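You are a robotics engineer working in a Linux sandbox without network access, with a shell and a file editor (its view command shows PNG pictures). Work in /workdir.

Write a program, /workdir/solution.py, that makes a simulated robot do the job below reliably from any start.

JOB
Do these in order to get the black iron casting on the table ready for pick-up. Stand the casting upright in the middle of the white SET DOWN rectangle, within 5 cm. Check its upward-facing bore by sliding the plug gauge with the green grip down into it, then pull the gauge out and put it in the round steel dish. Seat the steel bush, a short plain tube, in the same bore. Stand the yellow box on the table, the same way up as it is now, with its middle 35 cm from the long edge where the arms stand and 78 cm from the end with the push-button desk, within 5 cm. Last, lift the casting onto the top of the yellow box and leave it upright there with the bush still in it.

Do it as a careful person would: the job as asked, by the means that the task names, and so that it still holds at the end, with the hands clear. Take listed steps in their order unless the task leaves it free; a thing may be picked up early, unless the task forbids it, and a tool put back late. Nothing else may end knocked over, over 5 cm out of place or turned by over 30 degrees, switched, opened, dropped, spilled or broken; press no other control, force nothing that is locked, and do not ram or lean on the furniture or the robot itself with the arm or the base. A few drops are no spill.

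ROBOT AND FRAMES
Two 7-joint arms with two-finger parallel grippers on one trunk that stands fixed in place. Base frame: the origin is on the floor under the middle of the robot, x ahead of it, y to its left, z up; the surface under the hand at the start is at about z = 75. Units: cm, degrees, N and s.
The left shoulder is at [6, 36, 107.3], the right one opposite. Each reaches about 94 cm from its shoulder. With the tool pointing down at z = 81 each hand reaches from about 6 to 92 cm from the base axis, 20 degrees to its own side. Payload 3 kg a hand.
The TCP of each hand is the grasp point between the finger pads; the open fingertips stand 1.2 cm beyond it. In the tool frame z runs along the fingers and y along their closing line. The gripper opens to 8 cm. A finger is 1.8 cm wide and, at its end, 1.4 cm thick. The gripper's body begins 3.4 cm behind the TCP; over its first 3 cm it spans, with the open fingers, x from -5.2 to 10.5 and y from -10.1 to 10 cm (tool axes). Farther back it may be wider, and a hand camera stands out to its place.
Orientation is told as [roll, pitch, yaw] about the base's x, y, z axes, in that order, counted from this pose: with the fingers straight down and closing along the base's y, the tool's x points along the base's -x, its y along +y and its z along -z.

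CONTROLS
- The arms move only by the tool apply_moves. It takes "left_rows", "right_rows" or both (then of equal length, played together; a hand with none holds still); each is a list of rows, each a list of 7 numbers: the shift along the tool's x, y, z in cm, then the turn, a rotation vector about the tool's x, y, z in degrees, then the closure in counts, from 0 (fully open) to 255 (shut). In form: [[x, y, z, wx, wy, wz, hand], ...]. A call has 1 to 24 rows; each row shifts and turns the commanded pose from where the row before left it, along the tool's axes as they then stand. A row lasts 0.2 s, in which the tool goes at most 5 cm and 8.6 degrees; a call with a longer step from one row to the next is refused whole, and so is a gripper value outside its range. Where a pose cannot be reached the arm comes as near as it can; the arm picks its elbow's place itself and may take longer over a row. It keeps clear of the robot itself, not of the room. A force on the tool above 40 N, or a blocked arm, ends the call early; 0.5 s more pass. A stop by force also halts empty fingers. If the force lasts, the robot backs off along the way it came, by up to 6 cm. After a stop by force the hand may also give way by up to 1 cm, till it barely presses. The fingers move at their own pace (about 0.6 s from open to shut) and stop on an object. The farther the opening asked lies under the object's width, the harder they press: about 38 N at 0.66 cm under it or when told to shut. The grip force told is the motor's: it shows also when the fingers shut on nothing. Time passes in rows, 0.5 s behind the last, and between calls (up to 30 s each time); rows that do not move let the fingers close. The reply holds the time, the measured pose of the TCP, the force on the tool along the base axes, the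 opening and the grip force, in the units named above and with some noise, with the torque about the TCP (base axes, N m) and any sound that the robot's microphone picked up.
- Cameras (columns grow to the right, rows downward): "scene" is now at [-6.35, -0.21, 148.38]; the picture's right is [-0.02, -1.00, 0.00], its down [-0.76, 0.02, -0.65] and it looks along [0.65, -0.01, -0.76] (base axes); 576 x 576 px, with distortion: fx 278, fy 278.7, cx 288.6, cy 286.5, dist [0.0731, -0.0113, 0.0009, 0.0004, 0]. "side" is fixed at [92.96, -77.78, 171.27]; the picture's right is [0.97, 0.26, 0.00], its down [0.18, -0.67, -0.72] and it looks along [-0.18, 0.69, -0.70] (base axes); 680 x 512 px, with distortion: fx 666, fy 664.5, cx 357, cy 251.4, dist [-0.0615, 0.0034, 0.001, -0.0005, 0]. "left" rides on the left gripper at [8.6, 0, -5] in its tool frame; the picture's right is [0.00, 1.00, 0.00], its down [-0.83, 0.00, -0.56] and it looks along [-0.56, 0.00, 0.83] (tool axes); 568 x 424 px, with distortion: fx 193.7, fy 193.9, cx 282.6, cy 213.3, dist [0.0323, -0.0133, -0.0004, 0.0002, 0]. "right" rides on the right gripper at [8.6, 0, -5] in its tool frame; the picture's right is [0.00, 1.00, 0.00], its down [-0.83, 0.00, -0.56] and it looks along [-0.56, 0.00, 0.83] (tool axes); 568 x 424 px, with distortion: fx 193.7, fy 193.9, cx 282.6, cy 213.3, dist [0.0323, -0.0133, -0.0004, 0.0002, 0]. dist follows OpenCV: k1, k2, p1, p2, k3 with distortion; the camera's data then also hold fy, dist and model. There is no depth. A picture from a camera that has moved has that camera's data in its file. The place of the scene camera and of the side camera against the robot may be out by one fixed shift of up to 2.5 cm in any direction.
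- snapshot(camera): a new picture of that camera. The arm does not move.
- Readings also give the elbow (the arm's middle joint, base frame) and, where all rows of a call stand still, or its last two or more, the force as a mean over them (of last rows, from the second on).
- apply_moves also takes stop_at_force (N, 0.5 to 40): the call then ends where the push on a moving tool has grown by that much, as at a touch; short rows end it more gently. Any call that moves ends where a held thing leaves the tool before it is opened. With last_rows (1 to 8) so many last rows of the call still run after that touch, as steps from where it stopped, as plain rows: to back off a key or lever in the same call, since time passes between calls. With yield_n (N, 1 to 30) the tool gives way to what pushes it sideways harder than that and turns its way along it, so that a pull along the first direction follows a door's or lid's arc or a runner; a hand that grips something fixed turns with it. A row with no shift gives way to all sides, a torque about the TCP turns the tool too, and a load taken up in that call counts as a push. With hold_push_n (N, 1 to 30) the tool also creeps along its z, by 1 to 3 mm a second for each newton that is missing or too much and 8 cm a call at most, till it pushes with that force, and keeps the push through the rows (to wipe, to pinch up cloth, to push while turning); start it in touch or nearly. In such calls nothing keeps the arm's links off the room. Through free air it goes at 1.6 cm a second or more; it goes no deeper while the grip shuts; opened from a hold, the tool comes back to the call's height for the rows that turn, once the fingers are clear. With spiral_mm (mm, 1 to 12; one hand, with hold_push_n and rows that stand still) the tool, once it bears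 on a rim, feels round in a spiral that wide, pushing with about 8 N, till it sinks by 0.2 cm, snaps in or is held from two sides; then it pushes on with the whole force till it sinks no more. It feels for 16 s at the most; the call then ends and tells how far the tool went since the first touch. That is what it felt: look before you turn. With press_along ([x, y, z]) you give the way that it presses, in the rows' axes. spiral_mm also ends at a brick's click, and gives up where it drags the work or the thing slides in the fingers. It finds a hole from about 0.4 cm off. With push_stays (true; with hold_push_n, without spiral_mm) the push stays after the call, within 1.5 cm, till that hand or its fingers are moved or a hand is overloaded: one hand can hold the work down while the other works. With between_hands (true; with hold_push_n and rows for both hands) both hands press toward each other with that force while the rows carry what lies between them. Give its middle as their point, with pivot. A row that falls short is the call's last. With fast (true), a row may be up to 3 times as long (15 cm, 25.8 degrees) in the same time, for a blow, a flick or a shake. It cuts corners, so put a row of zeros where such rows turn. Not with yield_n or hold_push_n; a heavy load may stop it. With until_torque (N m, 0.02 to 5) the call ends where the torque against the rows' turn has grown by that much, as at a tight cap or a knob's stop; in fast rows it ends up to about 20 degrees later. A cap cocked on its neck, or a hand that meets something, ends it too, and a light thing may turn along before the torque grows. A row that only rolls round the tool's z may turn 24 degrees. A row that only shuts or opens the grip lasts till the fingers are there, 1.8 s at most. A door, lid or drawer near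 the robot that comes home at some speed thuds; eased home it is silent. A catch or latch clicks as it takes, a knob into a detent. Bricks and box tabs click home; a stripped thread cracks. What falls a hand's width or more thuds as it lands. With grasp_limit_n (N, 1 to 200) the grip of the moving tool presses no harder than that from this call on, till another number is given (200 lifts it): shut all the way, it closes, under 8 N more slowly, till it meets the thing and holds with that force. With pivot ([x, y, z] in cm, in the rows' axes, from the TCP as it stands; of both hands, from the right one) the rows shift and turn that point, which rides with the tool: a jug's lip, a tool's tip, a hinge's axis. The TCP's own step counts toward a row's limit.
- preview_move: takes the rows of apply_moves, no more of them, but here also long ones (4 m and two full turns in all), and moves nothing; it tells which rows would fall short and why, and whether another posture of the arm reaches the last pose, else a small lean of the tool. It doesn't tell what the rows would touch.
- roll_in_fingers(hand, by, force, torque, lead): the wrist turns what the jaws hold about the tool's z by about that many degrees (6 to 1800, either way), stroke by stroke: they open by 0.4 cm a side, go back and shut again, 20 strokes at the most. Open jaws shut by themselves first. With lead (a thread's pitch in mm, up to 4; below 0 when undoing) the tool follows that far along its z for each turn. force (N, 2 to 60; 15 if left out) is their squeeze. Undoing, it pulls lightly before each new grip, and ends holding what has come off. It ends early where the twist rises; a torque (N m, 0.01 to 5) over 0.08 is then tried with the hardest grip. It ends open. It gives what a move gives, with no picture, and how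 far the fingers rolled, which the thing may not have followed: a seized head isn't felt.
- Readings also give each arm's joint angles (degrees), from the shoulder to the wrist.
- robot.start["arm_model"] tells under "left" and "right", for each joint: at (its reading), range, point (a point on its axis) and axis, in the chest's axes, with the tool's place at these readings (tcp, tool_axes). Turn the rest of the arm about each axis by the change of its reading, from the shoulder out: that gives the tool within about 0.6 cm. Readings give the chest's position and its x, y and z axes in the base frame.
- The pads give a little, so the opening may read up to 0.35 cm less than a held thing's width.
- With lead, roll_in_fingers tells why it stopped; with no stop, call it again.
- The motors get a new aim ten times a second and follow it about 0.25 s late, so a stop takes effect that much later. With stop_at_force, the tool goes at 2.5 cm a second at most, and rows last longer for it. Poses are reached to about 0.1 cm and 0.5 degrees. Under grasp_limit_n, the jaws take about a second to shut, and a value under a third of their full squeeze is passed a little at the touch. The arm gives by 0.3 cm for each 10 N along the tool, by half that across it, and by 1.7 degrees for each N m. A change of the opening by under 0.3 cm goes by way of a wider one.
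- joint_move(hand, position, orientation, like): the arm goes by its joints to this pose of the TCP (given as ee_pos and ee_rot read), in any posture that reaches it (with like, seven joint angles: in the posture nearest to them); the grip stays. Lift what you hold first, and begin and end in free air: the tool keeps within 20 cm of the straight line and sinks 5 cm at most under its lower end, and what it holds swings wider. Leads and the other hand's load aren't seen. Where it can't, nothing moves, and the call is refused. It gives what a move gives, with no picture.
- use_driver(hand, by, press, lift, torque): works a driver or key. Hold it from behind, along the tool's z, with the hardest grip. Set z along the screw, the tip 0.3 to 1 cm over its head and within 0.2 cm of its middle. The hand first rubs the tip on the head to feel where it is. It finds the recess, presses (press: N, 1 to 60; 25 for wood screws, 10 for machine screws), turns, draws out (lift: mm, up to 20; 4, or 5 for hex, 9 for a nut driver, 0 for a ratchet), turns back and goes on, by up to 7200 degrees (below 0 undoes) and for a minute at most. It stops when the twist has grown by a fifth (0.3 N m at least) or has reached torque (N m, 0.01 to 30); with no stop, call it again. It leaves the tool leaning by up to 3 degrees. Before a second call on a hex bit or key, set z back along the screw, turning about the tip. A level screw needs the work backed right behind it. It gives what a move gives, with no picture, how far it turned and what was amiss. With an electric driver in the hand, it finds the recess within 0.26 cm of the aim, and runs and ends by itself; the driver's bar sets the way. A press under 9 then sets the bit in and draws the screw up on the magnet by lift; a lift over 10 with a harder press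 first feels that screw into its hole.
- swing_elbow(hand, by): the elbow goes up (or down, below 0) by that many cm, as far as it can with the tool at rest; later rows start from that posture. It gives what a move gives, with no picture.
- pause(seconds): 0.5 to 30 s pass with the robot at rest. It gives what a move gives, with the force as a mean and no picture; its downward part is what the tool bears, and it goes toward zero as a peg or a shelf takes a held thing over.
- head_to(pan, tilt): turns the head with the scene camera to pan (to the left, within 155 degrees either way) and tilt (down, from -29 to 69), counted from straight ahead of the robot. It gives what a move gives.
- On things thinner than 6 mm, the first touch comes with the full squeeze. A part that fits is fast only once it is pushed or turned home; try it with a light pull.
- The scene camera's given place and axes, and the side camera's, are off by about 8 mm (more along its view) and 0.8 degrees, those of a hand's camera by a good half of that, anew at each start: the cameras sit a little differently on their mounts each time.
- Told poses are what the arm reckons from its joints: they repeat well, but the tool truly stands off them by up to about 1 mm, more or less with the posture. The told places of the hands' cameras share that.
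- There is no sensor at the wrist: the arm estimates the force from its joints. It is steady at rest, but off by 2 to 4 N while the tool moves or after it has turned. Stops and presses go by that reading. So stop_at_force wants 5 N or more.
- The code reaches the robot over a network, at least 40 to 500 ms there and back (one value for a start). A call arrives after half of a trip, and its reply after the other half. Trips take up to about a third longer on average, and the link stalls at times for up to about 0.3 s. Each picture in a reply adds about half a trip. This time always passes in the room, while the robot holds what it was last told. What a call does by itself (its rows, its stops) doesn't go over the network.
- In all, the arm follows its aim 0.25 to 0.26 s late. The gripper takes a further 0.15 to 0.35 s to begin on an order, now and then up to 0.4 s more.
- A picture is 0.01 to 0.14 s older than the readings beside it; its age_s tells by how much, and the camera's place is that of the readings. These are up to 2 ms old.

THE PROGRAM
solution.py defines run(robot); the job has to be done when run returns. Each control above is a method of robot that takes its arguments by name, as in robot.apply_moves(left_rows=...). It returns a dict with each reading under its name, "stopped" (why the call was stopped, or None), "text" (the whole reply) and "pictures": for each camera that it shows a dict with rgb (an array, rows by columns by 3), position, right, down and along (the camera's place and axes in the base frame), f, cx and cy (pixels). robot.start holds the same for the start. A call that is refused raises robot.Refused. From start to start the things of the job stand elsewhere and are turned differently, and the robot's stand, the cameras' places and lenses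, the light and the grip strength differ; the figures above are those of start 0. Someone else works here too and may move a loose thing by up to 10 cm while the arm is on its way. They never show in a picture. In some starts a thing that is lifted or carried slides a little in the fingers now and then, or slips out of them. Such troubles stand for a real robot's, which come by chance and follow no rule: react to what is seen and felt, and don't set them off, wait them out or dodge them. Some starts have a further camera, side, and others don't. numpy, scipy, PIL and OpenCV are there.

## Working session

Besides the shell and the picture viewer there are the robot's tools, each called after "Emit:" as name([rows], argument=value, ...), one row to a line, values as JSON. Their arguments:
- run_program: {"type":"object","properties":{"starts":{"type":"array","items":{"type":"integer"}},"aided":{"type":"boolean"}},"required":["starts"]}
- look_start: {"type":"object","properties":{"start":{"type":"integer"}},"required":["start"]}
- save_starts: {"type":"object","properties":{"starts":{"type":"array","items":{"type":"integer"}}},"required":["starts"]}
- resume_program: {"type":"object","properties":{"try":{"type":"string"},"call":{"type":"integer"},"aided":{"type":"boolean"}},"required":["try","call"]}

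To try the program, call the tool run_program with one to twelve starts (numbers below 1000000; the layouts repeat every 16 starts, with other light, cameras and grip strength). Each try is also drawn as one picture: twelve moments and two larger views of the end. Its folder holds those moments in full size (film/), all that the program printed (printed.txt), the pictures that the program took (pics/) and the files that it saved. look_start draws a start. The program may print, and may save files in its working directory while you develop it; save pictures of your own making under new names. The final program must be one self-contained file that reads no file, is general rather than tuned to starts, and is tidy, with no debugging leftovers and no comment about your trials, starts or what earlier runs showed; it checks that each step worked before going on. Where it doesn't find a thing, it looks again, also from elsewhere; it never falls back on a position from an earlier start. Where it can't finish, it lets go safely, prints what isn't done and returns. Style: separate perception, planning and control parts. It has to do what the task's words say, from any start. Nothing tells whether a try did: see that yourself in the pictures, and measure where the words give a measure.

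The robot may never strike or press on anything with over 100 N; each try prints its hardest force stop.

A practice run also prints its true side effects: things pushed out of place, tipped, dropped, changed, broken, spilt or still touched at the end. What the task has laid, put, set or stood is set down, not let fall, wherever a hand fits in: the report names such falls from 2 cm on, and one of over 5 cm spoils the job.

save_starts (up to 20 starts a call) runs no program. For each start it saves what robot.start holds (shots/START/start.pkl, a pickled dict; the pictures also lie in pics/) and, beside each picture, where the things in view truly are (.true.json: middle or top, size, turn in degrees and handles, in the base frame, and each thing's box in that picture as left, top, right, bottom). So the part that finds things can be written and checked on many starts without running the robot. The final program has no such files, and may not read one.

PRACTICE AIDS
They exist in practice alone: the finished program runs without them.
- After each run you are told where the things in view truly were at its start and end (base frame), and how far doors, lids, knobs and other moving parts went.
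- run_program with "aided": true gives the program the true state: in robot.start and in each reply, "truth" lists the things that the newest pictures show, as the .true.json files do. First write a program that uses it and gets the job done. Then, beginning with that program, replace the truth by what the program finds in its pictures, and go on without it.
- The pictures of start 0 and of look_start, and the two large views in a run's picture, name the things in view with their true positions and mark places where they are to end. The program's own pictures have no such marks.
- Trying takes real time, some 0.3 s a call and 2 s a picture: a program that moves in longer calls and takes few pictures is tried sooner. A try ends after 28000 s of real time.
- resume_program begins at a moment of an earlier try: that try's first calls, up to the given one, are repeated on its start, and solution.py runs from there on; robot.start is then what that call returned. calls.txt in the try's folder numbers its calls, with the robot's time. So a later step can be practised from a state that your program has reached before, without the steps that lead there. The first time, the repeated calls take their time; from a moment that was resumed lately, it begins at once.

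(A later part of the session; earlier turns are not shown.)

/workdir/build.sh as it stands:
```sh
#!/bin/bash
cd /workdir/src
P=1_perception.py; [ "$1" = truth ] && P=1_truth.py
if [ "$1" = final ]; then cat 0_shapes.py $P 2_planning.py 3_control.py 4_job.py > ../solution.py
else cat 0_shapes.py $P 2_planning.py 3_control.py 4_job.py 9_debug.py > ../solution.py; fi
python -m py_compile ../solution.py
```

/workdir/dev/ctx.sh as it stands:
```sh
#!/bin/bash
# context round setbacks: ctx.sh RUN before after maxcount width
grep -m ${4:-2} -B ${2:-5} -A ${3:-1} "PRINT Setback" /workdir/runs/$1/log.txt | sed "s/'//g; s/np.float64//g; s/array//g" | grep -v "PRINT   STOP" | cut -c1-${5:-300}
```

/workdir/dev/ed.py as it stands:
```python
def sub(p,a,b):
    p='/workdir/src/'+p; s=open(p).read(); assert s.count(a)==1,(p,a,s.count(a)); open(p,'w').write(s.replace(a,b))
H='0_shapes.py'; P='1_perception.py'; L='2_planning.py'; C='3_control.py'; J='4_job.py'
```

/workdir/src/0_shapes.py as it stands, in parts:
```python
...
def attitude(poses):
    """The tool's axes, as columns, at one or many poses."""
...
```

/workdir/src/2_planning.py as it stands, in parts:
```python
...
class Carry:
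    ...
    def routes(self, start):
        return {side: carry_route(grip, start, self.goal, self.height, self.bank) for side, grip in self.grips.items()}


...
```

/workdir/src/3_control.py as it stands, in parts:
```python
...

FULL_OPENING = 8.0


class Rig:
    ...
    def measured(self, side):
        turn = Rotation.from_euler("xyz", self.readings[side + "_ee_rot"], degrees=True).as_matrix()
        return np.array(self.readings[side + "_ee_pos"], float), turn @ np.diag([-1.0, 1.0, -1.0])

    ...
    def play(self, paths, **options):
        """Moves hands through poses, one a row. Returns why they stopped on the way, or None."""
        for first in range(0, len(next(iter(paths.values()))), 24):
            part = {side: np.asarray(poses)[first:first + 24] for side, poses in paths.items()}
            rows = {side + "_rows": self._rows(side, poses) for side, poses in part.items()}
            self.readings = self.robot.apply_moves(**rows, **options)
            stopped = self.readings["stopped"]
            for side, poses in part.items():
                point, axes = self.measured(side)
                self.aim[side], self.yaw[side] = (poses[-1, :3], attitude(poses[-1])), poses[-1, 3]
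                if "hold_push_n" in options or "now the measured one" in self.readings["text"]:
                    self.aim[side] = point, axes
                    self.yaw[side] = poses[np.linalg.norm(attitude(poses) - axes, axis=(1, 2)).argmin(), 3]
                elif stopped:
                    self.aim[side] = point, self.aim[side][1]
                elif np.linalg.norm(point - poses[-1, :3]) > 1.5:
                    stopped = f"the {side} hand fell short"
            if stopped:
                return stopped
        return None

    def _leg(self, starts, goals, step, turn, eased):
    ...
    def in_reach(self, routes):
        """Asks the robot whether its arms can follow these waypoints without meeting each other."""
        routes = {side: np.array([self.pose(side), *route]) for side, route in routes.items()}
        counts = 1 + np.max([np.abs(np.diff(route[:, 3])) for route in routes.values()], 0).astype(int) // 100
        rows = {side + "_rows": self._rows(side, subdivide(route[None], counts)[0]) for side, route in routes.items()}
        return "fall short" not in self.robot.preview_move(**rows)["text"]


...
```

```bash
cd /workdir; cp -r src src_old4; cd dev; python - <<'EOF'
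from ed import *
sub(C, '''            stopped = self.readings["stopped"]
            for side, poses in part.items():
                point, axes = self.measured(side)
                self.aim[side], self.yaw[side] = (poses[-1, :3], attitude(poses[-1])), poses[-1, 3]
                if "hold_push_n" in options or "now the measured one" in self.readings["text"]:
                    self.aim[side] = point, axes
                    self.yaw[side] = poses[np.linalg.norm(attitude(poses) - axes, axis=(1, 2)).argmin(), 3]
                elif stopped:
                    self.aim[side] = point, self.aim[side][1]
                elif np.linalg.norm(point - poses[-1, :3]) > 1.5:
                    stopped = f"the {side} hand fell short"
            if stopped:
                return stopped
        return None
''', '''            stopped, text = self.readings["stopped"], self.readings["text"]
            adrift = "hold_push_n" in options or "now the measured one" in text
            if not stopped and not adrift and ("out of reach" in text or self._astray(part)):
                stopped, adrift = "a hand fell short of its aim", True
            for side, poses in part.items():
                point, axes = self.measured(side)
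                self.aim[side], self.yaw[side] = (poses[-1, :3], attitude(poses[-1])), poses[-1, 3]
                if adrift:
                    self.aim[side] = point, axes
                    self.yaw[side] = poses[np.linalg.norm(attitude(poses) - axes, axis=(1, 2)).argmin(), 3]
                elif stopped:
                    self.aim[side] = point, self.aim[side][1]
            if stopped:
                return stopped
        return None

    def _astray(self, paths):
        return any(np.linalg.norm(self.measured(side)[0] - poses[-1, :3]) > 1.5 for side, poses in paths.items())
''')
sub(C, '''        counts = 1 + np.max([np.abs(np.diff(route[:, 3])) for route in routes.values()], 0).astype(int) // 100
''', '''        turns = np.max([np.abs(np.diff(route[:, 3:], axis=0)).max(1) for route in routes.values()], 0)
        counts = 1 + (turns / max(turns.sum() / (MOST_ROWS - len(turns)), 20)).astype(int)
''')
sub(C, '''        for first in range(0, len(next(iter(paths.values()))), 24):
            part = {side: np.asarray(poses)[first:first + 24] for side, poses in paths.items()}''', '''        for first in range(0, len(next(iter(paths.values()))), MOST_ROWS):
            part = {side: np.asarray(poses)[first:first + MOST_ROWS] for side, poses in paths.items()}''')
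sub(C, '''FULL_OPENING = 8.0
''', '''FULL_OPENING = 8.0
MOST_ROWS = 24  # in one call
''')
EOF
cd ..; sed -n 420,694p src/2_planning.py
```

```text
        line = tcp[:, :1] + (tcp[:, -1:] - tcp[:, :1]) * np.linspace(0, 1, 13)[:, None]
        stray = np.linalg.norm(tcp[:, :, None] - line[:, None], axis=-1).min(2).max(1)
        sag = tcp[:, [0, -1], 2].min(1) - tcp[..., 2].min(1)
        cost = np.where((stray < 18) & (sag < 4.5), np.linalg.norm(ends - starts, axis=1) / 200, np.inf)
        centres, radii = arm.balls(joints)
        for name, place in [*self.places.items(), ("pole", POLE)]:
            cost += crowding(np.minimum((gap_to(name, place, centres) - radii).min((1, 2)),
                                        gap_to(name, place, tcp).min(1) - 3), 2.0)
        return cost, (centres, radii)

    def ways_to_rest(self, side):
        """The ways to poses from which the arm swings freely into its rest."""
        here, arm = self.rig.pose(side), self.arms[side]
        ends = [pose_at([*(here[:2] + share * (PARKED[side][:2] - here[:2])), max(here[2], CRUISE)], here[3], tilt)
                for share in (0, 0.2, 0.5, 0.8) for tilt in (here[4], 0)] + [PARKED[side]]
        ways = self._ways(side, [(0, [end]) for end in ends], [], self.rig.opening(side),
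                          [(0, 0.4), (min(here[2] + 6, CRUISE), 0.2), (CRUISE, 0)])
        if ways:
            costs, balls = self.swings(side, [way.posture for way in ways], arm.rest)
            for way, cost in zip(ways, costs + meeting(balls, self._standing(other(side)))[:, 0]):
                way.cost += cost
        return ranked(ways)

    def viewpoints(self, side, point, distance, least_slant, unlike):
        """The ways to poses from which the hand's camera sees a point, if possible from a new direction."""
        ends = []
        for yaw, slant in itertools.product(range(0, 360, 30), range(least_slant, 51, 14)):
            sight = attitude(pose_at(point, yaw, slant))[:, 2]
            pose = self.arms[side].pose(np.asarray(point) - distance * sight, yaw, slant - CAMERA_PITCH + 8)
            sameness = 0 if unlike is None else max(0, 1 - abs(wrap(yaw - unlike)) / 80)
            ends.append((slant / 40 + 3 * sameness, [shifted(pose, -attitude(pose) @ CAMERA_IN_TOOL)]))
        return self._ways(side, ends, [], self.rig.opening(side))

    def take_peg(self, hold, short=0.0):
        """The ways to a hover over a standing peg and down to its top, or to some way short of it."""
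        point = raised(self.places[hold.name], hold.height + short)
        poses = [self.arms[hold.side].pose(point, yaw, hold.tilt) for yaw in range(0, 360, 15)]
        return self._ways(hold.side, [(0, [raised(pose, HOVER), pose]) for pose in poses], [CLOSE],
                          hold.width + hold.play, target=hold.name)

    def bring_peg(self, hold, home, after=None):
        """The ways of a held peg, as low as can be, to the entry of a home, down into it and of the hand away."""
        point = raised(self.places[home], hold.lowest(home) + hold.height)
        poses = [self.arms[hold.side].pose(point, yaw, hold.tilt) for yaw in range(0, 360, 15)]
        heights = [(TABLE + hold.height + foot, foot / 6) for foot in (ENTRIES[home], 12.5, BOX_TOP + 2.5)]
        ends = [(bore_hidden(self.places[home], pose) if home == "casting" else 0,
                 [raised(pose, ENTRIES[home] - hold.lowest(home)), pose, hold.way_out(pose)[0]]) for pose in poses]
        return self._ways(hold.side, ends, [CLOSE, CLOSE], hold.width + 0.9, heights, after, target=home, hold=hold)

    def errands(self, name, homes):
        """How a standing peg can be taken and brought to each of its homes in turn, the best first."""
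        errands = []
        for tilt, side in itertools.product((0, 12, -12, 24, -24, 36, -36), SIDES):
            hold, dislike = Hold.by_top(name, side, tilt), abs(tilt) / 8 + 3 * self.failures.count((name, side))
            ways = self.take_peg(hold)[:1] if dislike < cheapest(errands) - 1 else []
            for home in homes:
                onward = ways and self.bring_peg(hold, home, ways[-1])[:1]
                ways = onward and ways + onward
            if ways:
                errands = ranked(errands + [Errand(dislike + sum(way.cost for way in ways), hold, ways)])
        return errands

    def take_lying(self, hold, turn, grips):
        """The best way down to a lying peg, taken as turned so far, for each grip (yaw from its heading, tilt)."""
        place, ends = self.places[hold.name][:4] + (0, 0, 0, turn), []
        for yaw, tilt in grips:
            dip = 1.2 * np.cos(np.radians(tilt)) + 0.9 * abs(np.sin(np.radians(tilt)))
            pose = grip_at(place, pose_at((PEGS[hold.name].length / 2 - hold.height, 0, dip + 0.35), yaw, tilt))
            pose = self.arms[hold.side].pose(pose, pose[3], tilt)
            ends.append((0, [raised(pose, HOVER), pose]))
        ways = self._ways(hold.side, ends, [CLOSE], hold.width + hold.play, target=hold.name)
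        return ranked({way.index: way for way in ways[::-1]}.values())

    def righting(self, name):
        """How a lying peg is stood up: the hold, the way down to it and the spot for it; or None."""
        peg, options = PEGS[name], []
        for side, turn, (flip, tilt) in itertools.product(SIDES, (0, 180) if name == "bush" else (0,), RIGHTING_GRIPS):
            hold = Hold(name, side, tilt + (90 if flip else -90), peg.waist, peg.waist_width)
            options += [(way, hold) for way in self.take_lying(hold, turn, [(flip, tilt)])]
        least, best = np.inf, None
        for (distance, spot), (way, hold) in itertools.product(self.free_places(name, self.places[name])[:12], options):
            self.places["spot"], cost = spot, way.cost + distance / 6
            if cost + 2 < least:
                cost += cheapest(self.bring_peg(hold, "spot", way))
                if cost < least:
                    least, best = cost, (hold, way, spot)
        return best

    def clearing(self, name):
        """How a lying peg is laid down where there is more room: the hold and the ways there and on; or None.

        Fingers that come down askew turn the peg square as they shut. The bush also fits between them lengthwise.
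        """
        peg, options = PEGS[name], []
        kinds = [(peg.waist_width, 2.4, (0,), 0), (peg.waist_width, 2.8, (-20, 20), 1),
                 (peg.waist_width, 3.8, (-40, 40), 3)] + [(peg.length, 2.2, (75, 90, 105), 2)] * (name == "bush")
        choices = itertools.product(SIDES, kinds, (0, 180), (-40, -20, 0, 20))
        for side, (width, play, yaws, dislike), flip, tilt in choices:
            hold = Hold(name, side, tilt + (90 if flip else -90), peg.length / 2, width, play)
            options += [(way.cost + dislike + abs(tilt) / 20, hold, way)
                        for way in self.take_lying(hold, 0, [(flip + yaw, tilt) for yaw in yaws])[:1]]
        spots = sorted((spot for way, spot in self.free_places(name, self.places[name], 11) if way),
                       key=lambda spot: apart(spot, self.places[name]) + apart(spot, OPEN_GROUND))
        for (_, hold, way), spot in itertools.product(sorted(options, key=lambda option: option[0])[:6], spots[:6]):
            height, tilt = way.route[-1][2] + 1 + TABLE - self.places[name][2], way.route[-1][4]
            poses = [self.arms[hold.side].pose([*spot[:2], height], yaw, tilt) for yaw in range(0, 360, 30)]
            onward = self._ways(hold.side, [(0, [raised(pose, 4), pose]) for pose in poses], [CLOSE], hold.width,
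                                [(height + over, over / 6) for over in (6, 12, BOX_TOP + 2)], way, hold=hold)
            if onward:
                return hold, way, onward[0]
        return None

    def slides(self, name, goal):
        """Pinches for drawing a thing to a place, the best first: the way, the hand, the grip and its width."""
        place, options = self.places[name], []
        grips = [(pose_at(point, flip, -tilt if flip else tilt), width, dislike)
                 for point, tilts, width, dislike in PINCHES[name] for tilt in tilts for flip in (0, 180)]
        for side, arm in self.arms.items():
            ends = [(dislike, drawing_route(name, grip, place, goal, arm.easy_yaw(to_base(place, grip[:3]))))
                    for grip, _, dislike in grips]
            stages = [CLOSE] + [GONE] * (len(ends[0][1]) - 2)
            options += [(way, side, *grips[way.index][:2])
                        for way in self._ways(side, ends, stages, PINCH_OPENINGS[name], target=name)]
        return sorted(options, key=lambda option: option[0].cost)

    # ---- two hands ----

    def cargo(self):
        """The things that ride in the casting."""
        return [name for name in PEGS if name in self.places and apart(self.places[name], self.places["casting"]) < 2]

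    def note(self, name, place):
        """Notes a new place of a thing. The casting takes its cargo along."""
        for rider in self.cargo() if name == "casting" else ():
            self.places[rider] = shifted(self.places[rider], place[:3] - self.places[name][:3])
        self.places[name] = place

    def casting_carries(self, spots, movable=()):
        """Ways to carry the casting to one of some spots (middle, yaw, dislike), the best first."""
        start, carries = self.places["casting"], []
        for walls in (("tall", "low"), ("low", "tall")):
            grips = {side: WALL_GRIPS[wall] for side, wall in zip(SIDES, walls)}
            holds = {side: self._holds(side, grips[side], movable) for side in SIDES}
            if not all(holds.values()):
                continue
            for middle, yaw, dislike in spots:
                if abs(wrap(yaw + grips["left"][0][3] - self.arms["left"].heading(middle) + 90)) < 90:
                    goal = casting_about(middle, wrap(yaw, start[3]))
                    heights = [height for height in TABLE + LIFT_OFF + np.array([0, 10, BOX_TOP])
                               if height > max(start[2], goal[2]) + 2]
                    for height in heights[:2]:
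                        for bank, extra in self._banks(height):
                            extra += dislike + (height - TABLE) / 15
                            carries += self._pairings(grips, holds, (goal, height, bank), extra, movable)
        return ranked(carries)

    def _banks(self, height):
        """The banks at which the casting may be carried so high, with their dislikes."""
        if not self.weak:
            return [(0, 0)]
        return [(BANK, 0), (-BANK, 0)] + [(0, ASIDE_COST)] * bool(height <= TABLE + LIFT_OFF)

    def _holds(self, side, grips, movable):
        """The ways in which one arm gets from its rest to a wall and lifts it: index of the grip, posture and cost."""
        arm, start = self.arms[side], self.places["casting"]
        routes = [carry_route(grip, start, start, start[2], 0)[:6] for grip in grips]
        holds = [(index, posture) for index, route in enumerate(routes) for posture in arm.postures_at(route[0])]
        if not holds:
            return []
        which, postures = map(np.array, zip(*holds))
        lifts = Motions(arm, routes, CARRY_COUNTS[:5], CARRY_STAGES[:5], WALL_OPENING, postures, which)
        lead = self.swings(side, arm.rest, postures)[0] + np.array(grips)[which, 4] / 60
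        cost = lead + lifts.cost + sum(lifts.near(name, place, name == "casting") for name, place in self.places.items()
                                       if name not in [*movable, *self.cargo()])
        return [(*holds[i], lead[i]) for i in np.flatnonzero(np.isfinite(cost))]

    def _pairings(self, grips, holds, course, dislike, movable):
        """The best carries on one course: a goal, a height and a bank."""
        start, motions, own, tilts = self.places["casting"], {}, {}, {}
        for side in SIDES:
            which, postures, lead = map(np.array, zip(*holds[side]))
            routes = [carry_route(grip, start, *course) for grip in grips[side]]
            motions[side] = Motions(self.arms[side], routes, CARRY_COUNTS, CARRY_STAGES, WALL_OPENING, postures, which)
            own[side], tilts[side] = lead + motions[side].cost, np.array(grips[side])[which, 4]
        cost = np.where(np.add.outer(*tilts.values()) >= LEAST_SPREAD, dislike + np.add.outer(*own.values()), np.inf)
        if not np.isfinite(cost).any():
            return []
        cost += meeting(*(motions[side].balls for side in SIDES))
        hindrances = {name: self._hindrance(name, place, motions, *course[:2])
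                      for name, place in self.places.items() if name not in self.cargo()}
        for name, hindrance in hindrances.items():
            cost += np.minimum(hindrance, ASIDE_COST) if name in movable else hindrance
        best = [np.unravel_index(index, cost.shape) for index in np.argsort(cost, axis=None)[:2]]
        return [Carry(cost[pair], {side: grips[side][holds[side][i][0]] for side, i in zip(SIDES, pair)},
                      {side: holds[side][i][1] for side, i in zip(SIDES, pair)}, *course,
                      [name for name in movable if hindrances[name][pair] > ASIDE_COST])
                for pair in best]

    def _hindrance(self, name, place, motions, goal, height):
        """How much a thing is in the way of each pairing of the two arms' motions, and of the casting."""
        cost = np.add.outer(*(motions[side].near(name, place, name == "casting") for side in SIDES))
        if name == "casting":
            return cost
        way, landing = casting_sweep(self.places["casting"], goal, height)
        clear = gap_to(name, place, way).min() > 2.4 and gap_to(name, place, landing + (0, 0, 2)).min() > 1.5
        return cost + (0 if clear else np.inf)

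    def entry_order(self, carry):
        """The order in which the arms best swing to the start of a carry; empty if they would meet."""
        def cost(first, second):
            balls = {side: self.swings(side, self.rig.joints(side), carry.postures[side])[1] for side in SIDES}
            return (meeting(balls[first], self._standing(second))
                    + meeting(balls[second], self._standing(first, carry.postures[first]))).item()
        order = min((SIDES, SIDES[::-1]), key=lambda order: cost(*order))
        return order if np.isfinite(cost(*order)) else ()

    def free_places(self, name, near, room=7.0):
        """Places on the table, round a place, where a thing has some room: how far each is, and the place."""
        area, free = self.places["area"], []
        if name == "box":
            shifts = [(x, y, 0) for x in (0, 2.5, 4, 6) for y in (0, -3, -6)]
            outline, room = lattice((-7.8, 0, 7.8), np.linspace(-12.5, 12.5, 7), (2,)), 1.0
        else:
            shifts = [(0, 0, 0)] + [to_base([0, 0, 0, turn], (way, 0, 0))
                                    for way in (8, 13, 18, 24) for turn in range(0, 360, 30)]
            outline = np.array([(0, 0, 2.0)])
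        for shift in shifts:
            place = shifted([*near[:2], TABLE, near[3]], shift)
            gaps = {thing: gap_to(thing, self.places[thing], to_base(place, outline)).min()
                    for thing in self.places if thing != name}
            inside = name == "box" or (-30 < place[0] - area[0] < 5 and -65 < place[1] - area[1] < 15)
            if inside and gaps.pop("area") > 1 and min(gaps.values()) > room:
                free.append((np.linalg.norm(shift), place))
        return free

    def places_aside(self, name, carry):
        """Free places near a thing where it is out of a carry's way, the best first."""
        motions = {side: Motions(self.arms[side], [route], CARRY_COUNTS, CARRY_STAGES, WALL_OPENING,
                                 carry.postures[side]) for side, route in carry.routes(self.places["casting"]).items()}
        judged = [(self._hindrance(name, place, motions, carry.goal, carry.height).item(),
                   way / (3 if name == "box" else 12), place)
                  for way, place in self.free_places(name, self.places[name])]
        return [place for cost, _, place in sorted(judged, key=lambda each: each[0] + each[1]) if cost < ASIDE_COST / 2]

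    def workable(self, spots):
        """Ways to carry the casting, the best first, from the first one on whose blockers can all be put aside."""
        on_table = self.places["casting"][2] == spots[0][0][2] == TABLE
        movable = [name for name in (*PEGS, "box") if on_table and self.places[name][2] == TABLE]
        carries = self.casting_carries(spots, movable)
        for index, carry in enumerate(carries[:12]):
            if all(self.places_aside(name, carry) for name in carry.blockers):
                return carries[index:]
        return self.casting_carries(spots) if carries else []

    def open_place(self, spots):
        """A place to which one hand can draw the casting, and from which two can carry it to a spot; or None."""
        start, options = self.places["casting"], []
        others = [name for name in self.places if name not in ("casting", *self.cargo())]
        for way, heading, turn in itertools.product((5, 10, 16), range(0, 360, 30), (0, -25, 25, -50, 50)):
            middle = to_base([*to_base(start, CASTING_MIDDLE), heading], (way, 0, 0))
            goal = casting_about(middle, start[3] + turn)
            swept = casting_sweep(start, goal, TABLE + 2)[0].reshape(16, -1, 3)
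            gaps = {name: gap_to(name, self.places[name], swept).min(1) for name in others}
            on_table = swept[-1, :, 0].min() > self.places["area"][0] + TABLE_CORNER[0] + 3
            if on_table and all(gap.min() > min(gap[0] - 0.3, 1.8) for gap in gaps.values()):
                options.append((way / 12 + abs(turn) / 60 + apart(middle, OPEN_GROUND) / 10
                                + abs(wrap(2 * goal[3] - 180)) / 100 + max(0, 14 - gaps["box"][-1]) / 4, goal))
        goals = (goal for _, goal in sorted(options, key=lambda option: option[0])[:40] if self.slides("casting", goal))
        for goal in itertools.islice(goals, 12):
            self.note("casting", goal)
            carries = self.workable(spots)
            self.note("casting", start)
            if carries:
                return goal
        return None
```

```bash
cd /workdir; ./build.sh; awk 'length > 120' src/[0-4]_*.py | grep -v truth | head
```

```text
TRUE = {"casting": "iron casting", "gauge": "plug gauge", "bush": "steel bush", "dish": "steel parts dish", "box": "yellow box"}
        levels = TABLE + np.array([0, BOX_TOP] + ([BORE_BOTTOM, DISH_FLOOR, BOX_TOP + BORE_BOTTOM] if name in PEGS else []))
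```

Emit:
run_program(starts=[116,117,118,119,120,121,122,123])

```text
start 116: the program ran to its end; ended at 549 s after 270 calls; force stops 0; side effects: none; picture: runs/052_start116/film.png
truly, at the start (base frame, cm): iron casting middle [36.1, -23.7, 79.9], turned 27.0 degrees; fixture table set-down area top [61.0, 17.0, 75.0], turned 180.0 degrees; plug gauge middle [44.5, 17.2, 80.2], turned -153.0 degrees; bore top [33.1, -25.6, 76.2], turned 27.0 degrees; steel parts dish middle [37.5, 30.6, 77.1], turned -178.0 degrees; steel bush middle [71.7, -6.2, 77.6], turned 110.0 degrees; yellow box middle [71.9, -29.0, 85.8], turned -1.0 degrees; fixture table top [83.0, 3.0, 75.0], turned 180.0 degrees
truly, at the end (base frame, cm): iron casting middle [60.8, -20.0, 101.5], turned -91.0 degrees; fixture table set-down area top [61.0, 17.0, 75.0], turned 180.0 degrees; plug gauge middle [37.5, 30.5, 81.6], turned -78.0 degrees; bore top [60.4, -16.5, 97.8], turned -91.0 degrees; steel parts dish middle [37.5, 30.6, 77.1], turned -178.0 degrees; steel bush middle [60.4, -16.5, 100.4], turned -165.0 degrees; yellow box middle [59.9, -19.9, 85.8], turned -1.0 degrees; fixture table top [83.0, 3.0, 75.0], turned 180.0 degrees; outer green start button middle [57.5, 48.7, 81.8], slid to -0.0 (shut 0.0, open 0.4); blue reset button middle [63.5, 48.7, 81.8], slid to -0.0 (shut 0.0, open 0.4); red emergency stop middle [70.5, 48.7, 83.6], slid to 0.0 (shut 0.0, open 0.8)
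truly, parts that move: outer green start button slides from 0 (shut) to 4 (open) mm: -0 at the start, -0 to -0 on the way, -0 at the end; blue reset button slides from 0 (shut) to 4 (open) mm: -0 at the start, -0 to -0 on the way, -0 at the end; red emergency stop slides from 0 (shut) to 8 (open) mm: 0 at the start, 0 to 0 on the way, 0 at the end; power switch turns from 0 (shut) to 90 (open) degrees: 90 at the start, 90 to 90 on the way, 90 at the end
  NOSWING casting_to_area right
  NOSWING casting_to_area right
  NOSWING casting_to_area right
  NOSWING casting_to_area right
  POSTURE t142 casting_to_area left [101  30 -33 107 -15  52 107] [ 78  26  -8 106 -30  56 116]
The job is done.

start 117: the program ran to its end; ended at 517 s after 272 calls; force stops 0; side effects: none; picture: runs/052_start117/film.png
truly, at the start (base frame, cm): iron casting middle [46.3, 7.2, 79.9], turned -100.0 degrees; fixture table set-down area top [61.0, 22.0, 75.0], turned -180.0 degrees; plug gauge middle [34.0, 2.5, 80.2], turned -103.0 degrees; bore top [46.5, 10.7, 76.2], turned -100.0 degrees; steel parts dish middle [32.4, 25.5, 77.1], turned -91.0 degrees; steel bush middle [78.3, 3.0, 77.6], turned 69.0 degrees; yellow box middle [81.4, -34.9, 85.8], turned 180.0 degrees; fixture table top [83.0, 8.0, 75.0], turned -180.0 degrees
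truly, at the end (base frame, cm): iron casting middle [59.3, -14.8, 101.5], turned -90.0 degrees; fixture table set-down area top [61.0, 22.0, 75.0], turned -180.0 degrees; plug gauge middle [32.4, 25.4, 81.6], turned -43.0 degrees; bore top [58.9, -11.3, 97.8], turned -90.0 degrees; steel parts dish middle [32.4, 25.5, 77.1], turned -91.0 degrees; steel bush middle [58.8, -11.3, 100.4], turned 129.0 degrees; yellow box middle [60.1, -14.8, 85.8], turned -180.0 degrees; fixture table top [83.0, 8.0, 75.0], turned -180.0 degrees; outer green start button middle [57.5, 53.7, 81.8], slid to -0.0 (shut 0.0, open 0.4); blue reset button middle [63.5, 53.7, 81.8], slid to -0.0 (shut 0.0, open 0.4)
truly, parts that move: outer green start button slides from 0 (shut) to 4 (open) mm: -0 at the start, -0 to -0 on the way, -0 at the end; blue reset button slides from 0 (shut) to 4 (open) mm: -0 at the start, -0 to -0 on the way, -0 at the end; red emergency stop slides from 0 (shut) to 8 (open) mm: 0 at the start, 0 to 0 on the way, 0 at the end; marking punch slides from 0 (shut) to 52 (open) mm: 0 at the start, 0 to 0 on the way, 0 at the end; power switch turns from 0 (shut) to 90 (open) degrees: 90 at the start, 90 to 90 on the way, 90 at the end; pressure knob turns from 0 (shut) to 240 (open) degrees: 150 at the start, 150 to 150 on the way, 150 at the end; inner green start button slides from 0 (shut) to 4 (open) mm: -0 at the start, -0 to -0 on the way, -0 at the end
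  aside gauge [33.93  2.56 75.    0.  ] [array([33.93, -5.44, 75.  ,  0.  ])]
The job is done.

start 118: the program ran to its end; ended at 482 s after 247 calls; force stops 0; side effects: none; picture: runs/052_start118/film.png
truly, at the start (base frame, cm): iron casting middle [43.0, -6.2, 79.9], turned -90.0 degrees; fixture table set-down area top [61.0, 12.0, 75.0], turned -180.0 degrees; plug gauge middle [50.4, 16.0, 80.2], turned -73.0 degrees; bore top [42.6, -2.7, 76.2], turned -90.0 degrees; steel parts dish middle [34.1, 26.5, 77.1], turned -142.0 degrees; steel bush middle [68.5, -4.2, 77.6], turned -21.0 degrees; yellow box middle [73.0, -27.2, 85.8], turned 0.0 degrees; fixture table top [83.0, -2.0, 75.0], turned -180.0 degrees
truly, at the end (base frame, cm): iron casting middle [60.6, -24.8, 101.5], turned -91.0 degrees; fixture table set-down area top [61.0, 12.0, 75.0], turned -180.0 degrees; plug gauge middle [33.9, 26.5, 81.6], turned -26.0 degrees; bore top [60.3, -21.3, 97.8], turned -91.0 degrees; steel parts dish middle [34.1, 26.5, 77.1], turned -142.0 degrees; steel bush middle [60.2, -21.3, 100.4], turned 112.0 degrees; yellow box middle [59.7, -24.9, 85.8], turned -1.0 degrees; fixture table top [83.0, -2.0, 75.0], turned -180.0 degrees; outer green start button middle [57.5, 43.7, 81.8], slid to -0.0 (shut 0.0, open 0.4); blue reset button middle [63.5, 43.7, 81.8], slid to -0.0 (shut 0.0, open 0.4); red emergency stop middle [70.5, 43.7, 83.6], slid to 0.0 (shut 0.0, open 0.8)
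truly, parts that move: outer green start button slides from 0 (shut) to 4 (open) mm: -0 at the start, -0 to -0 on the way, -0 at the end; blue reset button slides from 0 (shut) to 4 (open) mm: -0 at the start, -0 to -0 on the way, -0 at the end; red emergency stop slides from 0 (shut) to 8 (open) mm: 0 at the start, 0 to 0 on the way, 0 at the end; power switch turns from 0 (shut) to 90 (open) degrees: 90 at the start, 90 to 90 on the way, 90 at the end; pressure knob turns from 0 (shut) to 240 (open) degrees: 150 at the start, 150 to 150 on the way, 150 at the end
The job is done.

start 119: the program ran to its end; ended at 529 s after 246 calls; force stops 0; side effects: none; picture: runs/052_start119/film.png
truly, at the start (base frame, cm): iron casting middle [44.9, -9.5, 79.9], turned 142.0 degrees; fixture table set-down area top [56.0, 12.0, 75.0], turned -180.0 degrees; plug gauge middle [43.0, 16.0, 80.2], turned -154.0 degrees; bore top [47.9, -11.3, 76.2], turned 142.0 degrees; steel parts dish middle [37.7, 41.4, 77.1], turned -42.0 degrees; steel bush middle [61.2, -10.3, 77.6], turned -88.0 degrees; yellow box middle [68.0, -27.8, 85.8], turned 0.0 degrees; fixture table top [78.0, -2.0, 75.0], turned -180.0 degrees
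truly, at the end (base frame, cm): iron casting middle [55.5, -24.8, 101.5], turned 89.0 degrees; fixture table set-down area top [56.0, 12.0, 75.0], turned -180.0 degrees; plug gauge middle [37.7, 41.6, 81.6], turned 131.0 degrees; bore top [55.9, -28.3, 97.8], turned 89.0 degrees; steel parts dish middle [37.7, 41.4, 77.1], turned -42.0 degrees; steel bush middle [55.9, -28.2, 100.4], turned -149.0 degrees; yellow box middle [54.6, -24.7, 85.8], turned -1.0 degrees; fixture table top [78.0, -2.0, 75.0], turned -180.0 degrees; outer green start button middle [52.5, 43.7, 81.8], slid to -0.0 (shut 0.0, open 0.4); blue reset button middle [58.5, 43.7, 81.8], slid to -0.0 (shut 0.0, open 0.4); red emergency stop middle [65.5, 43.7, 83.6], slid to 0.0 (shut 0.0, open 0.8); power switch middle [72.5, 43.7, 82.4], turned to 90.0 degrees (shut 0.0, open 90.0)
truly, parts that move: outer green start button slides from 0 (shut) to 4 (open) mm: -0 at the start, -0 to -0 on the way, -0 at the end; blue reset button slides from 0 (shut) to 4 (open) mm: -0 at the start, -0 to -0 on the way, -0 at the end; red emergency stop slides from 0 (shut) to 8 (open) mm: 0 at the start, 0 to 0 on the way, 0 at the end; power switch turns from 0 (shut) to 90 (open) degrees: 90 at the start, 90 to 90 on the way, 90 at the end; inner green start button slides from 0 (shut) to 4 (open) mm: -0 at the start, -0 to -0 on the way, -0 at the end
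The job is done.

start 120: the program ran to its end; ended at 506 s after 262 calls; force stops 0; side effects: none; picture: runs/052_start120/film.png
truly, at the start (base frame, cm): iron casting middle [48.2, -22.1, 79.9], turned -63.0 degrees; fixture table set-down area top [66.0, 17.0, 75.0], turned 180.0 degrees; plug gauge middle [53.0, 12.1, 80.2], turned 135.0 degrees; bore top [46.3, -19.2, 76.2], turned -63.0 degrees; steel parts dish middle [48.0, 30.8, 77.1], turned 91.0 degrees; steel bush middle [70.6, -8.5, 77.6], turned 40.0 degrees; yellow box middle [84.4, -37.0, 85.8], turned 91.0 degrees; fixture table top [88.0, 3.0, 75.0], turned 180.0 degrees
truly, at the end (base frame, cm): iron casting middle [65.0, -19.0, 101.5], turned -58.0 degrees; fixture table set-down area top [66.0, 17.0, 75.0], turned 180.0 degrees; plug gauge middle [48.0, 30.9, 81.6], turned -150.0 degrees; bore top [62.8, -16.2, 97.8], turned -58.0 degrees; steel parts dish middle [48.0, 30.8, 77.1], turned 91.0 degrees; steel bush middle [62.9, -16.1, 100.4], turned 63.0 degrees; yellow box middle [65.1, -20.0, 85.8], turned 90.0 degrees; fixture table top [88.0, 3.0, 75.0], turned 180.0 degrees; outer green start button middle [62.5, 48.7, 81.8], slid to -0.0 (shut 0.0, open 0.4); blue reset button middle [68.5, 48.7, 81.8], slid to -0.0 (shut 0.0, open 0.4)
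truly, parts that move: outer green start button slides from 0 (shut) to 4 (open) mm: -0 at the start, -0 to -0 on the way, -0 at the end; blue reset button slides from 0 (shut) to 4 (open) mm: -0 at the start, -0 to -0 on the way, -0 at the end; red emergency stop slides from 0 (shut) to 8 (open) mm: 0 at the start, 0 to 0 on the way, 0 at the end; power switch turns from 0 (shut) to 90 (open) degrees: 90 at the start, 90 to 90 on the way, 90 at the end; marking punch slides from 0 (shut) to 52 (open) mm: 0 at the start, 0 to 0 on the way, 0 at the end
  MOVED seat_bush bush [70.57 -8.55 75.    0.  ] -> [ 75.64 -12.43  75.     0.  ] t242
The job is done.

start 121: the program ran to its end; ended at 613 s after 317 calls; force stops 1, the hardest at 40 N; side effects: none; picture: runs/052_start121/film.png
truly, at the start (base frame, cm): iron casting middle [36.9, -3.8, 79.9], turned 178.0 degrees; fixture table set-down area top [56.0, 22.0, 75.0], turned -180.0 degrees; plug gauge middle [45.7, 19.5, 80.2], turned -179.0 degrees; bore top [40.4, -3.5, 76.2], turned 178.0 degrees; steel parts dish middle [38.4, 41.8, 77.1], turned -133.0 degrees; steel bush middle [54.3, -3.5, 77.6], turned -121.0 degrees; yellow box middle [68.0, -19.1, 85.8], turned 0.0 degrees; fixture table top [78.0, 8.0, 75.0], turned -180.0 degrees
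truly, at the end (base frame, cm): iron casting middle [55.7, -15.0, 101.5], turned -91.0 degrees; fixture table set-down area top [56.0, 22.0, 75.0], turned -180.0 degrees; plug gauge middle [38.4, 41.9, 81.6], turned -74.0 degrees; bore top [55.4, -11.5, 97.8], turned -91.0 degrees; steel parts dish middle [38.4, 41.8, 77.1], turned -133.0 degrees; steel bush middle [55.4, -11.5, 100.4], turned -17.0 degrees; yellow box middle [54.8, -15.2, 85.8], turned -1.0 degrees; fixture table top [78.0, 8.0, 75.0], turned -180.0 degrees; outer green start button middle [52.5, 53.7, 81.8], slid to -0.0 (shut 0.0, open 0.4); blue reset button middle [58.5, 53.7, 81.8], slid to -0.0 (shut 0.0, open 0.4); red emergency stop middle [65.5, 53.7, 83.6], slid to 0.0 (shut 0.0, open 0.8)
truly, parts that move: outer green start button slides from 0 (shut) to 4 (open) mm: -0 at the start, -0 to -0 on the way, -0 at the end; blue reset button slides from 0 (shut) to 4 (open) mm: -0 at the start, -0 to -0 on the way, -0 at the end; red emergency stop slides from 0 (shut) to 8 (open) mm: 0 at the start, 0 to 0 on the way, 0 at the end; power switch turns from 0 (shut) to 90 (open) degrees: 90 at the start, 90 to 90 on the way, 90 at the end
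  STOP t111 casting_to_area
Setback: stopped in row 7 (right hand): the force on the tool passed its limit at 40 N (the readings are from after the stop); th
The job is done.

start 122: the program ran to its end; ended at 507 s after 283 calls; force stops 0; side effects: none; picture: runs/052_start122/film.png
truly, at the start (base frame, cm): iron casting middle [46.0, -18.0, 79.9], turned 29.0 degrees; fixture table set-down area top [61.0, 22.0, 75.0], turned -180.0 degrees; plug gauge middle [50.7, 7.9, 80.2], turned 46.0 degrees; bore top [43.1, -20.1, 76.2], turned 29.0 degrees; steel parts dish middle [40.1, 26.6, 77.1], turned 42.0 degrees; steel bush middle [61.0, -9.2, 77.6], turned 58.0 degrees; yellow box middle [69.4, -35.1, 85.8], turned 88.0 degrees; fixture table top [83.0, 8.0, 75.0], turned -180.0 degrees
truly, at the end (base frame, cm): iron casting middle [60.0, -14.2, 101.5], turned 118.0 degrees; fixture table set-down area top [61.0, 22.0, 75.0], turned -180.0 degrees; plug gauge middle [40.2, 26.6, 81.6], turned -43.0 degrees; bore top [62.0, -17.1, 97.8], turned 118.0 degrees; steel parts dish middle [40.1, 26.6, 77.1], turned 42.0 degrees; steel bush middle [62.0, -17.1, 100.4], turned 12.0 degrees; yellow box middle [60.1, -15.0, 85.8], turned 88.0 degrees; fixture table top [83.0, 8.0, 75.0], turned -180.0 degrees; outer green start button middle [57.5, 53.7, 81.8], slid to -0.0 (shut 0.0, open 0.4); blue reset button middle [63.5, 53.7, 81.8], slid to -0.0 (shut 0.0, open 0.4)
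truly, parts that move: outer green start button slides from 0 (shut) to 4 (open) mm: -0 at the start, -0 to -0 on the way, -0 at the end; blue reset button slides from 0 (shut) to 4 (open) mm: -0 at the start, -0 to -0 on the way, -0 at the end; red emergency stop slides from 0 (shut) to 8 (open) mm: 0 at the start, 0 to 0 on the way, 0 at the end; marking punch slides from 0 (shut) to 52 (open) mm: 0 at the start, 0 to 0 on the way, 0 at the end; power switch turns from 0 (shut) to 90 (open) degrees: 90 at the start, 90 to 90 on the way, 90 at the end; pressure knob turns from 0 (shut) to 240 (open) degrees: 150 at the start, 150 to 150 on the way, 150 at the end; inner green start button slides from 0 (shut) to 4 (open) mm: -0 at the start, -0 to -0 on the way, -0 at the end
  aside box [ 69.36 -35.25  75.    88.42] [array([ 73.36, -35.25,  75.  ,  88.42])]
The job is done.

start 123: the program ran to its end; ended at 442 s after 245 calls; force stops 0; side effects: none; picture: runs/052_start123/film.png
truly, at the start (base frame, cm): iron casting middle [49.4, -5.0, 79.9], turned -96.0 degrees; fixture table set-down area top [61.0, 17.0, 75.0], turned -180.0 degrees; plug gauge middle [39.8, 5.9, 80.2], turned 63.0 degrees; bore top [49.4, -1.5, 76.2], turned -96.0 degrees; steel parts dish middle [33.2, 25.6, 77.1], turned 96.0 degrees; steel bush middle [76.1, 1.4, 77.6], turned -154.0 degrees; yellow box middle [73.0, -27.2, 85.8], turned 0.0 degrees; fixture table top [83.0, 3.0, 75.0], turned -180.0 degrees
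truly, at the end (base frame, cm): iron casting middle [60.9, -19.9, 101.5], turned -90.0 degrees; fixture table set-down area top [61.0, 17.0, 75.0], turned -180.0 degrees; plug gauge middle [32.9, 25.7, 81.6], turned 124.0 degrees; bore top [60.5, -16.4, 97.8], turned -90.0 degrees; steel parts dish middle [33.2, 25.6, 77.1], turned 96.0 degrees; steel bush middle [60.5, -16.3, 100.4], turned -95.0 degrees; yellow box middle [60.0, -19.9, 85.8], turned -1.0 degrees; fixture table top [83.0, 3.0, 75.0], turned -180.0 degrees; outer green start button middle [57.5, 48.7, 81.8], slid to -0.0 (shut 0.0, open 0.4); blue reset button middle [63.5, 48.7, 81.8], slid to -0.0 (shut 0.0, open 0.4); red emergency stop middle [70.5, 48.7, 83.6], slid to 0.0 (shut 0.0, open 0.8)
truly, parts that move: outer green start button slides from 0 (shut) to 4 (open) mm: -0 at the start, -0 to -0 on the way, -0 at the end; blue reset button slides from 0 (shut) to 4 (open) mm: -0 at the start, -0 to -0 on the way, -0 at the end; red emergency stop slides from 0 (shut) to 8 (open) mm: 0 at the start, 0 to 0 on the way, 0 at the end; power switch turns from 0 (shut) to 90 (open) degrees: 90 at the start, 90 to 90 on the way, 90 at the end; pressure knob turns from 0 (shut) to 240 (open) degrees: 150 at the start, 150 to 150 on the way, 150 at the end
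The job is done.
```

```bash
cd /workdir; dev/ctx.sh 052_start121 5 8 1 330; grep -h -B1 "passed its limit" runs/04[0-8]*/log.txt runs/034*/log.txt | grep -v PRINT | grep "limit" | sed "s/'//g; s/, q, \[[-0-9, ]*\]//g" | cut -c1-230 | tail -30
```

```text
   t104 travel (l, [38.41, -8.06, 83.49], [178.0, 35.0, 0.0], F, [-1, -3, 1], w, 1.6, 9, q, [31, 34, 16, 107, 16, 66, -145]) (r, [35.86, 0.2, 79.19], [358.0, 22.0, 0.0], F, [0, 1, 0], w, 1.92, 7, q, [91, 26, -40, 145, -42, 2, 100]) 
   t106 set_opening (l, [38.41, -8.06, 83.49], [178.0, 35.0, 0.0], F, [1, -2, 0], w, 1.6, 37, q, [31, 34, 16, 108, 16, 66, -145]) (r, [35.86, 0.2, 79.19], [358.0, 22.0, 0.0], F, [0, 1, 2], w, 1.9, 37, q, [91, 26, -40, 145, -43, 2, 100]) 
   t108 move_casting (l, [38.31, -8.11, 86.82], [178.0, 35.0, 0.0], F, [-2, -6, -14], w, 1.6, 37, q, [32, 31, 16, 107, 18, 69, -144]) (r, [35.81, 0.18, 82.57], [358.0, 22.0, 0.0], F, [2, 5, -19], w, 1.9, 37, q, [92, 19, -41, 147, -43, 8, 98]) 
   t111 move_casting (l, [38.56, -8.26, 95.36], [178.0, 35.0, -1.0], F, [-2, -3, -7], w, 1.6, 37, q, [31, 24, 17, 105, 17, 79, -141]) (r, [35.65, 0.15, 90.28], [358.0, 22.0, 1.0], F, [-1, 7, -26], w, 1.9, 37, q, [93, 1, -43, 149, -46, 21, 94]) stopped in row 7 (right hand): the force on the tool passed its limit at 40 N (the rea
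PRINT Setback: stopped in row 7 (right hand): the force on the tool passed its limit at 40 N (the readings are from after the stop); th
   t116 feel (l, [38.6, -8.3, 85.81], [178.0, 35.0, -1.0], F, [4, 0, -7], w, 1.6, 37, q, [31, 33, 17, 106, 15, 69, -143]) (r, [35.71, 0.21, 80.86], [358.0, 22.0, 1.0], F, [-3, -1, -26], w, 1.9, 37, q, [91, 23, -41, 147, -46, 2, 102]) stopped in row 21 (right hand): the force on the tool changed by as much as was asked; the comma
   t117 travel (l, [38.66, -8.33, 85.56], [178.0, 35.0, -1.0], F, [3, 2, -7], w, 1.6, 37, q, [31, 33, 17, 106, 15, 69, -143]) (r, [35.78, 0.15, 80.59], [358.0, 22.0, 1.0], F, [-3, -2, -25], w, 1.9, 38, q, [91, 23, -41, 146, -46, 2, 102]) 
   t118 travel (l, [38.61, -8.34, 85.38], [178.0, 35.0, -1.0], F, [2, 3, -5], w, 1.6, 37, q, [31, 33, 17, 106, 15, 68, -143]) (r, [35.77, 0.12, 80.37], [358.0, 22.0, 1.0], F, [0, -6, -24], w, 1.9, 37, q, [91, 24, -41, 146, -46, 2, 103]) 
   t120 travel (l, [38.58, -8.34, 85.35], [178.0, 35.0, -1.0], F, [-1, 5, 1], w, 1.6, 37, q, [31, 33, 17, 106, 15, 68, -143]) (r, [35.74, 0.13, 80.29], [358.0, 22.0, 1.0], F, [0, -4, -20], w, 1.9, 37, q, [92, 24, -42, 146, -46, 2, 103]) 
   t121 travel (l, [38.53, -8.3, 85.19], [178.0, 35.0, -1.0], F, [-3, 6, 4], w, 1.6, 37, q, [31, 33, 17, 107, 15, 68, -143]) (r, [35.81, 0.11, 80.01], [358.0, 22.0, 1.0], F, [1, -6, -19], w, 1.9, 37, q, [92, 25, -42, 146, -46, 1, 104]) 
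   t122 travel (l, [38.47, -8.28, 85.01], [178.0, 35.0, -1.0], F, [-5, 6, 8], w, 1.6, 37, q, [31, 33, 17, 107, 15, 68, -143]) (r, [35.88, 0.13, 79.75], [358.0, 22.0, 1.0], F, [1, -6, -20], w, 1.9, 37, q, [93, 26, -43, 146, -44, 1, 102]) 
   t123 travel (l, [38.4, -8.28, 85.0], [178.0, 35.0, -1.0], F, [-9, 11, 15], w, 1.6, 36, q, [31, 33, 17, 107, 15, 68, -143]) (r, [35.83, 0.13, 79.68], [358.0, 22.0, 1.0], F, [-1, -7, -13], w, 1.9, 37, q, [93, 26, -43, 146, -44, 0, 102]) 
   t126 set_opening (l, [38.41, -8.31, 85.0], [178.0, 35.0, -1.0], F, [2, -1, 1], w, 3.3, 0, q, [32, 34, 17, 106, 15, 68, -143]) (r, [35.88, 0.14, 79.77], [358.0, 22.0, 1.0], F, [-1, 2, 0], w, 3.3, 0, q, [93, 26, -43, 146, -44, 0, 102]) 
   t405 move_casting (l, [59.55, 8.01, 108.11], [283.0, 42.0], F, [0, -1, 0], w, 0.0, 16) (r, [52.62, 3.07, 104.47], [462.0, 22.0], F, [1, -3, 0], w, 0.11, 0) stopped in row 13 (left hand): the force on the tool passed its limit a
   t455 move_casting (l, [59.51, -12.26, 107.65], [270.0, 36.0, 5.0], F, [-7, 7, -12], w, 1.31, 9) (r, [51.22, -15.74, 103.12], [449.0, 22.0, -4.0], F, [0, 2, -3], w, 0.94, 0) stopped in row 7 (right hand): the force on the tool p
   t449 move_casting (l, [36.96, -2.39, 86.09], [289.0, 42.0, -0.0], F, [1, 2, -15], w, 1.6, 16) (r, [30.19, -7.85, 81.91], [469.0, 28.0, 0.0], F, [1, -1, -14], w, 1.9, 15) stopped in row 7 (right hand): the force on the tool pass
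   t559 move_casting (l, [37.0, -2.2, 86.56], [288.0, 42.0, 0.0], F, [-1, 1, 2], w, 1.01, 0) (r, [30.17, -7.64, 82.18], [468.0, 28.0, -0.0], F, [-1, -1, 0], w, 1.36, 0) stopped in row 7 (right hand): the force on the tool passed i
   t668 move_casting (l, [37.36, -1.93, 86.58], [284.0, 42.0, 0.0], F, [-2, 0, 0], w, 1.01, 0) (r, [30.15, -6.84, 82.22], [464.0, 28.0, 0.0], F, [-2, -2, 0], w, 1.33, 0) stopped in row 7 (right hand): the force on the tool passed 
   t883 move_casting (l, [37.59, -2.05, 86.54], [281.0, 42.0, -1.0], F, [0, 2, -1], w, 0.49, 0) (r, [30.24, -6.65, 82.54], [462.0, 28.0, -0.0], F, [-2, 0, -1], w, 0.72, 0) stopped in row 7 (left hand): the force on the tool passed
   t993 move_casting (l, [37.8, -1.9, 85.48], [279.0, 42.0, 0.0], F, [-2, 1, 17], w, 1.62, 15) (r, [30.06, -5.94, 80.68], [457.0, 28.0, 0.0], F, [0, 4, 4], w, 1.9, 14) stopped in row 5 (right hand): the force on the tool passed it
   t1105 move_casting (l, [37.79, -1.98, 84.57], [277.0, 42.0, -0.0], F, [-2, 1, 3], w, 1.62, 15) (r, [30.03, -5.92, 80.05], [456.0, 28.0, 0.0], F, [1, 2, -8], w, 1.9, 14) stopped in row 5 (right hand): the force on the tool passe
   t1546 move_casting (l, [38.62, -2.12, 86.34], [262.0, 41.0, 0.0], F, [0, 0, 1], w, 0.57, 0) (r, [30.35, -3.98, 82.51], [441.0, 28.0, 0.0], F, [0, 0, -1], w, 0.7, 0) stopped in row 7 (left hand): the force on the tool passed its
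   t1659 move_casting (l, [39.04, -2.2, 85.84], [259.0, 42.0, 0.0], F, [1, -1, 1], w, 2.41, 0) (r, [30.0, -3.55, 80.93], [439.0, 28.0, 1.0], F, [-6, -1, -8], w, 1.9, 12) stopped in row 6 (left hand): the force on the tool passed i
   t2765 move_casting (l, [40.19, -1.78, 86.51], [238.0, 28.0, -0.0], F, [-1, 0, 2], w, 0.42, 0) (r, [31.71, -0.34, 82.57], [418.0, 22.0, -0.0], F, [0, -1, 0], w, 0.21, 0) stopped in row 2 (left hand): the force on the tool passed
   t408 move_casting (l, [50.24, -17.16, 87.54], [261.0, 22.0, 38.0], F, [1, -1, -2], w, 3.47, 0) (r, [40.81, -18.47, 85.57], [81.0, 35.0, -36.0], F, [-10, 1, -2], w, 0.87, 3) stopped in row 7 (right hand): the force on the tool p
   t92 move_casting (l, [40.57, 1.66, 81.65], [262.0, 28.0, 2.0], F, [6, -1, -14], w, 1.94, 29) (r, [31.71, -0.82, 86.99], [81.0, 35.0, 0.0], F, [0, -1, -2], w, 0.0, 22) stopped in row 7 (left hand): the force on the tool passed i
   t197 move_casting (l, [40.67, 1.69, 81.66], [263.0, 28.0, -0.0], F, [1, 0, -1], w, 0.0, 23) (r, [31.85, -0.76, 84.07], [82.0, 28.0, 1.0], F, [-6, -4, -9], w, 1.6, 29) stopped in row 6 (right hand): the force on the tool passed 
   t524 move_casting (l, [64.96, 21.11, 89.11], [239.0, 28.0, 1.0], F, [0, 0, 0], w, 0.0, 0) (r, [56.56, 22.22, 94.04], [59.0, 29.0, -0.0], F, [-1, -2, -2], w, 2.03, 0) stopped in row 7 (left hand): the force on the tool passed it
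   t89 move_casting (l, [50.31, -16.89, 90.58], [296.0, 19.0], F, [-2, 6, -18], w, 1.71, 29) (r, [45.63, -25.58, 88.64], [476.0, 28.0], F, [1, 2, 2], w, 2.05, 0) stopped in row 6 (left hand): the force on the tool passed its limit
   t93 move_casting (l, [40.11, -7.86, 90.58], [178.0, 28.0], F, [2, -1, -1], w, 0.0, 16) (r, [35.77, 0.23, 86.58], [358.0, 22.0], F, [2, -1, -1], w, 0.0, 16) stopped in row 5 (left hand): the force on the tool passed its limit at
   t194 move_casting (l, [40.43, -3.35, 93.33], [336.0, 23.0], F, [-3, 0, 0], w, 0.0, 15) (r, [41.56, -12.42, 96.88], [157.0, 28.0], F, [2, 1, 1], w, 0.52, 1) stopped in row 2 (right hand): the force on the tool passed its limit a
```

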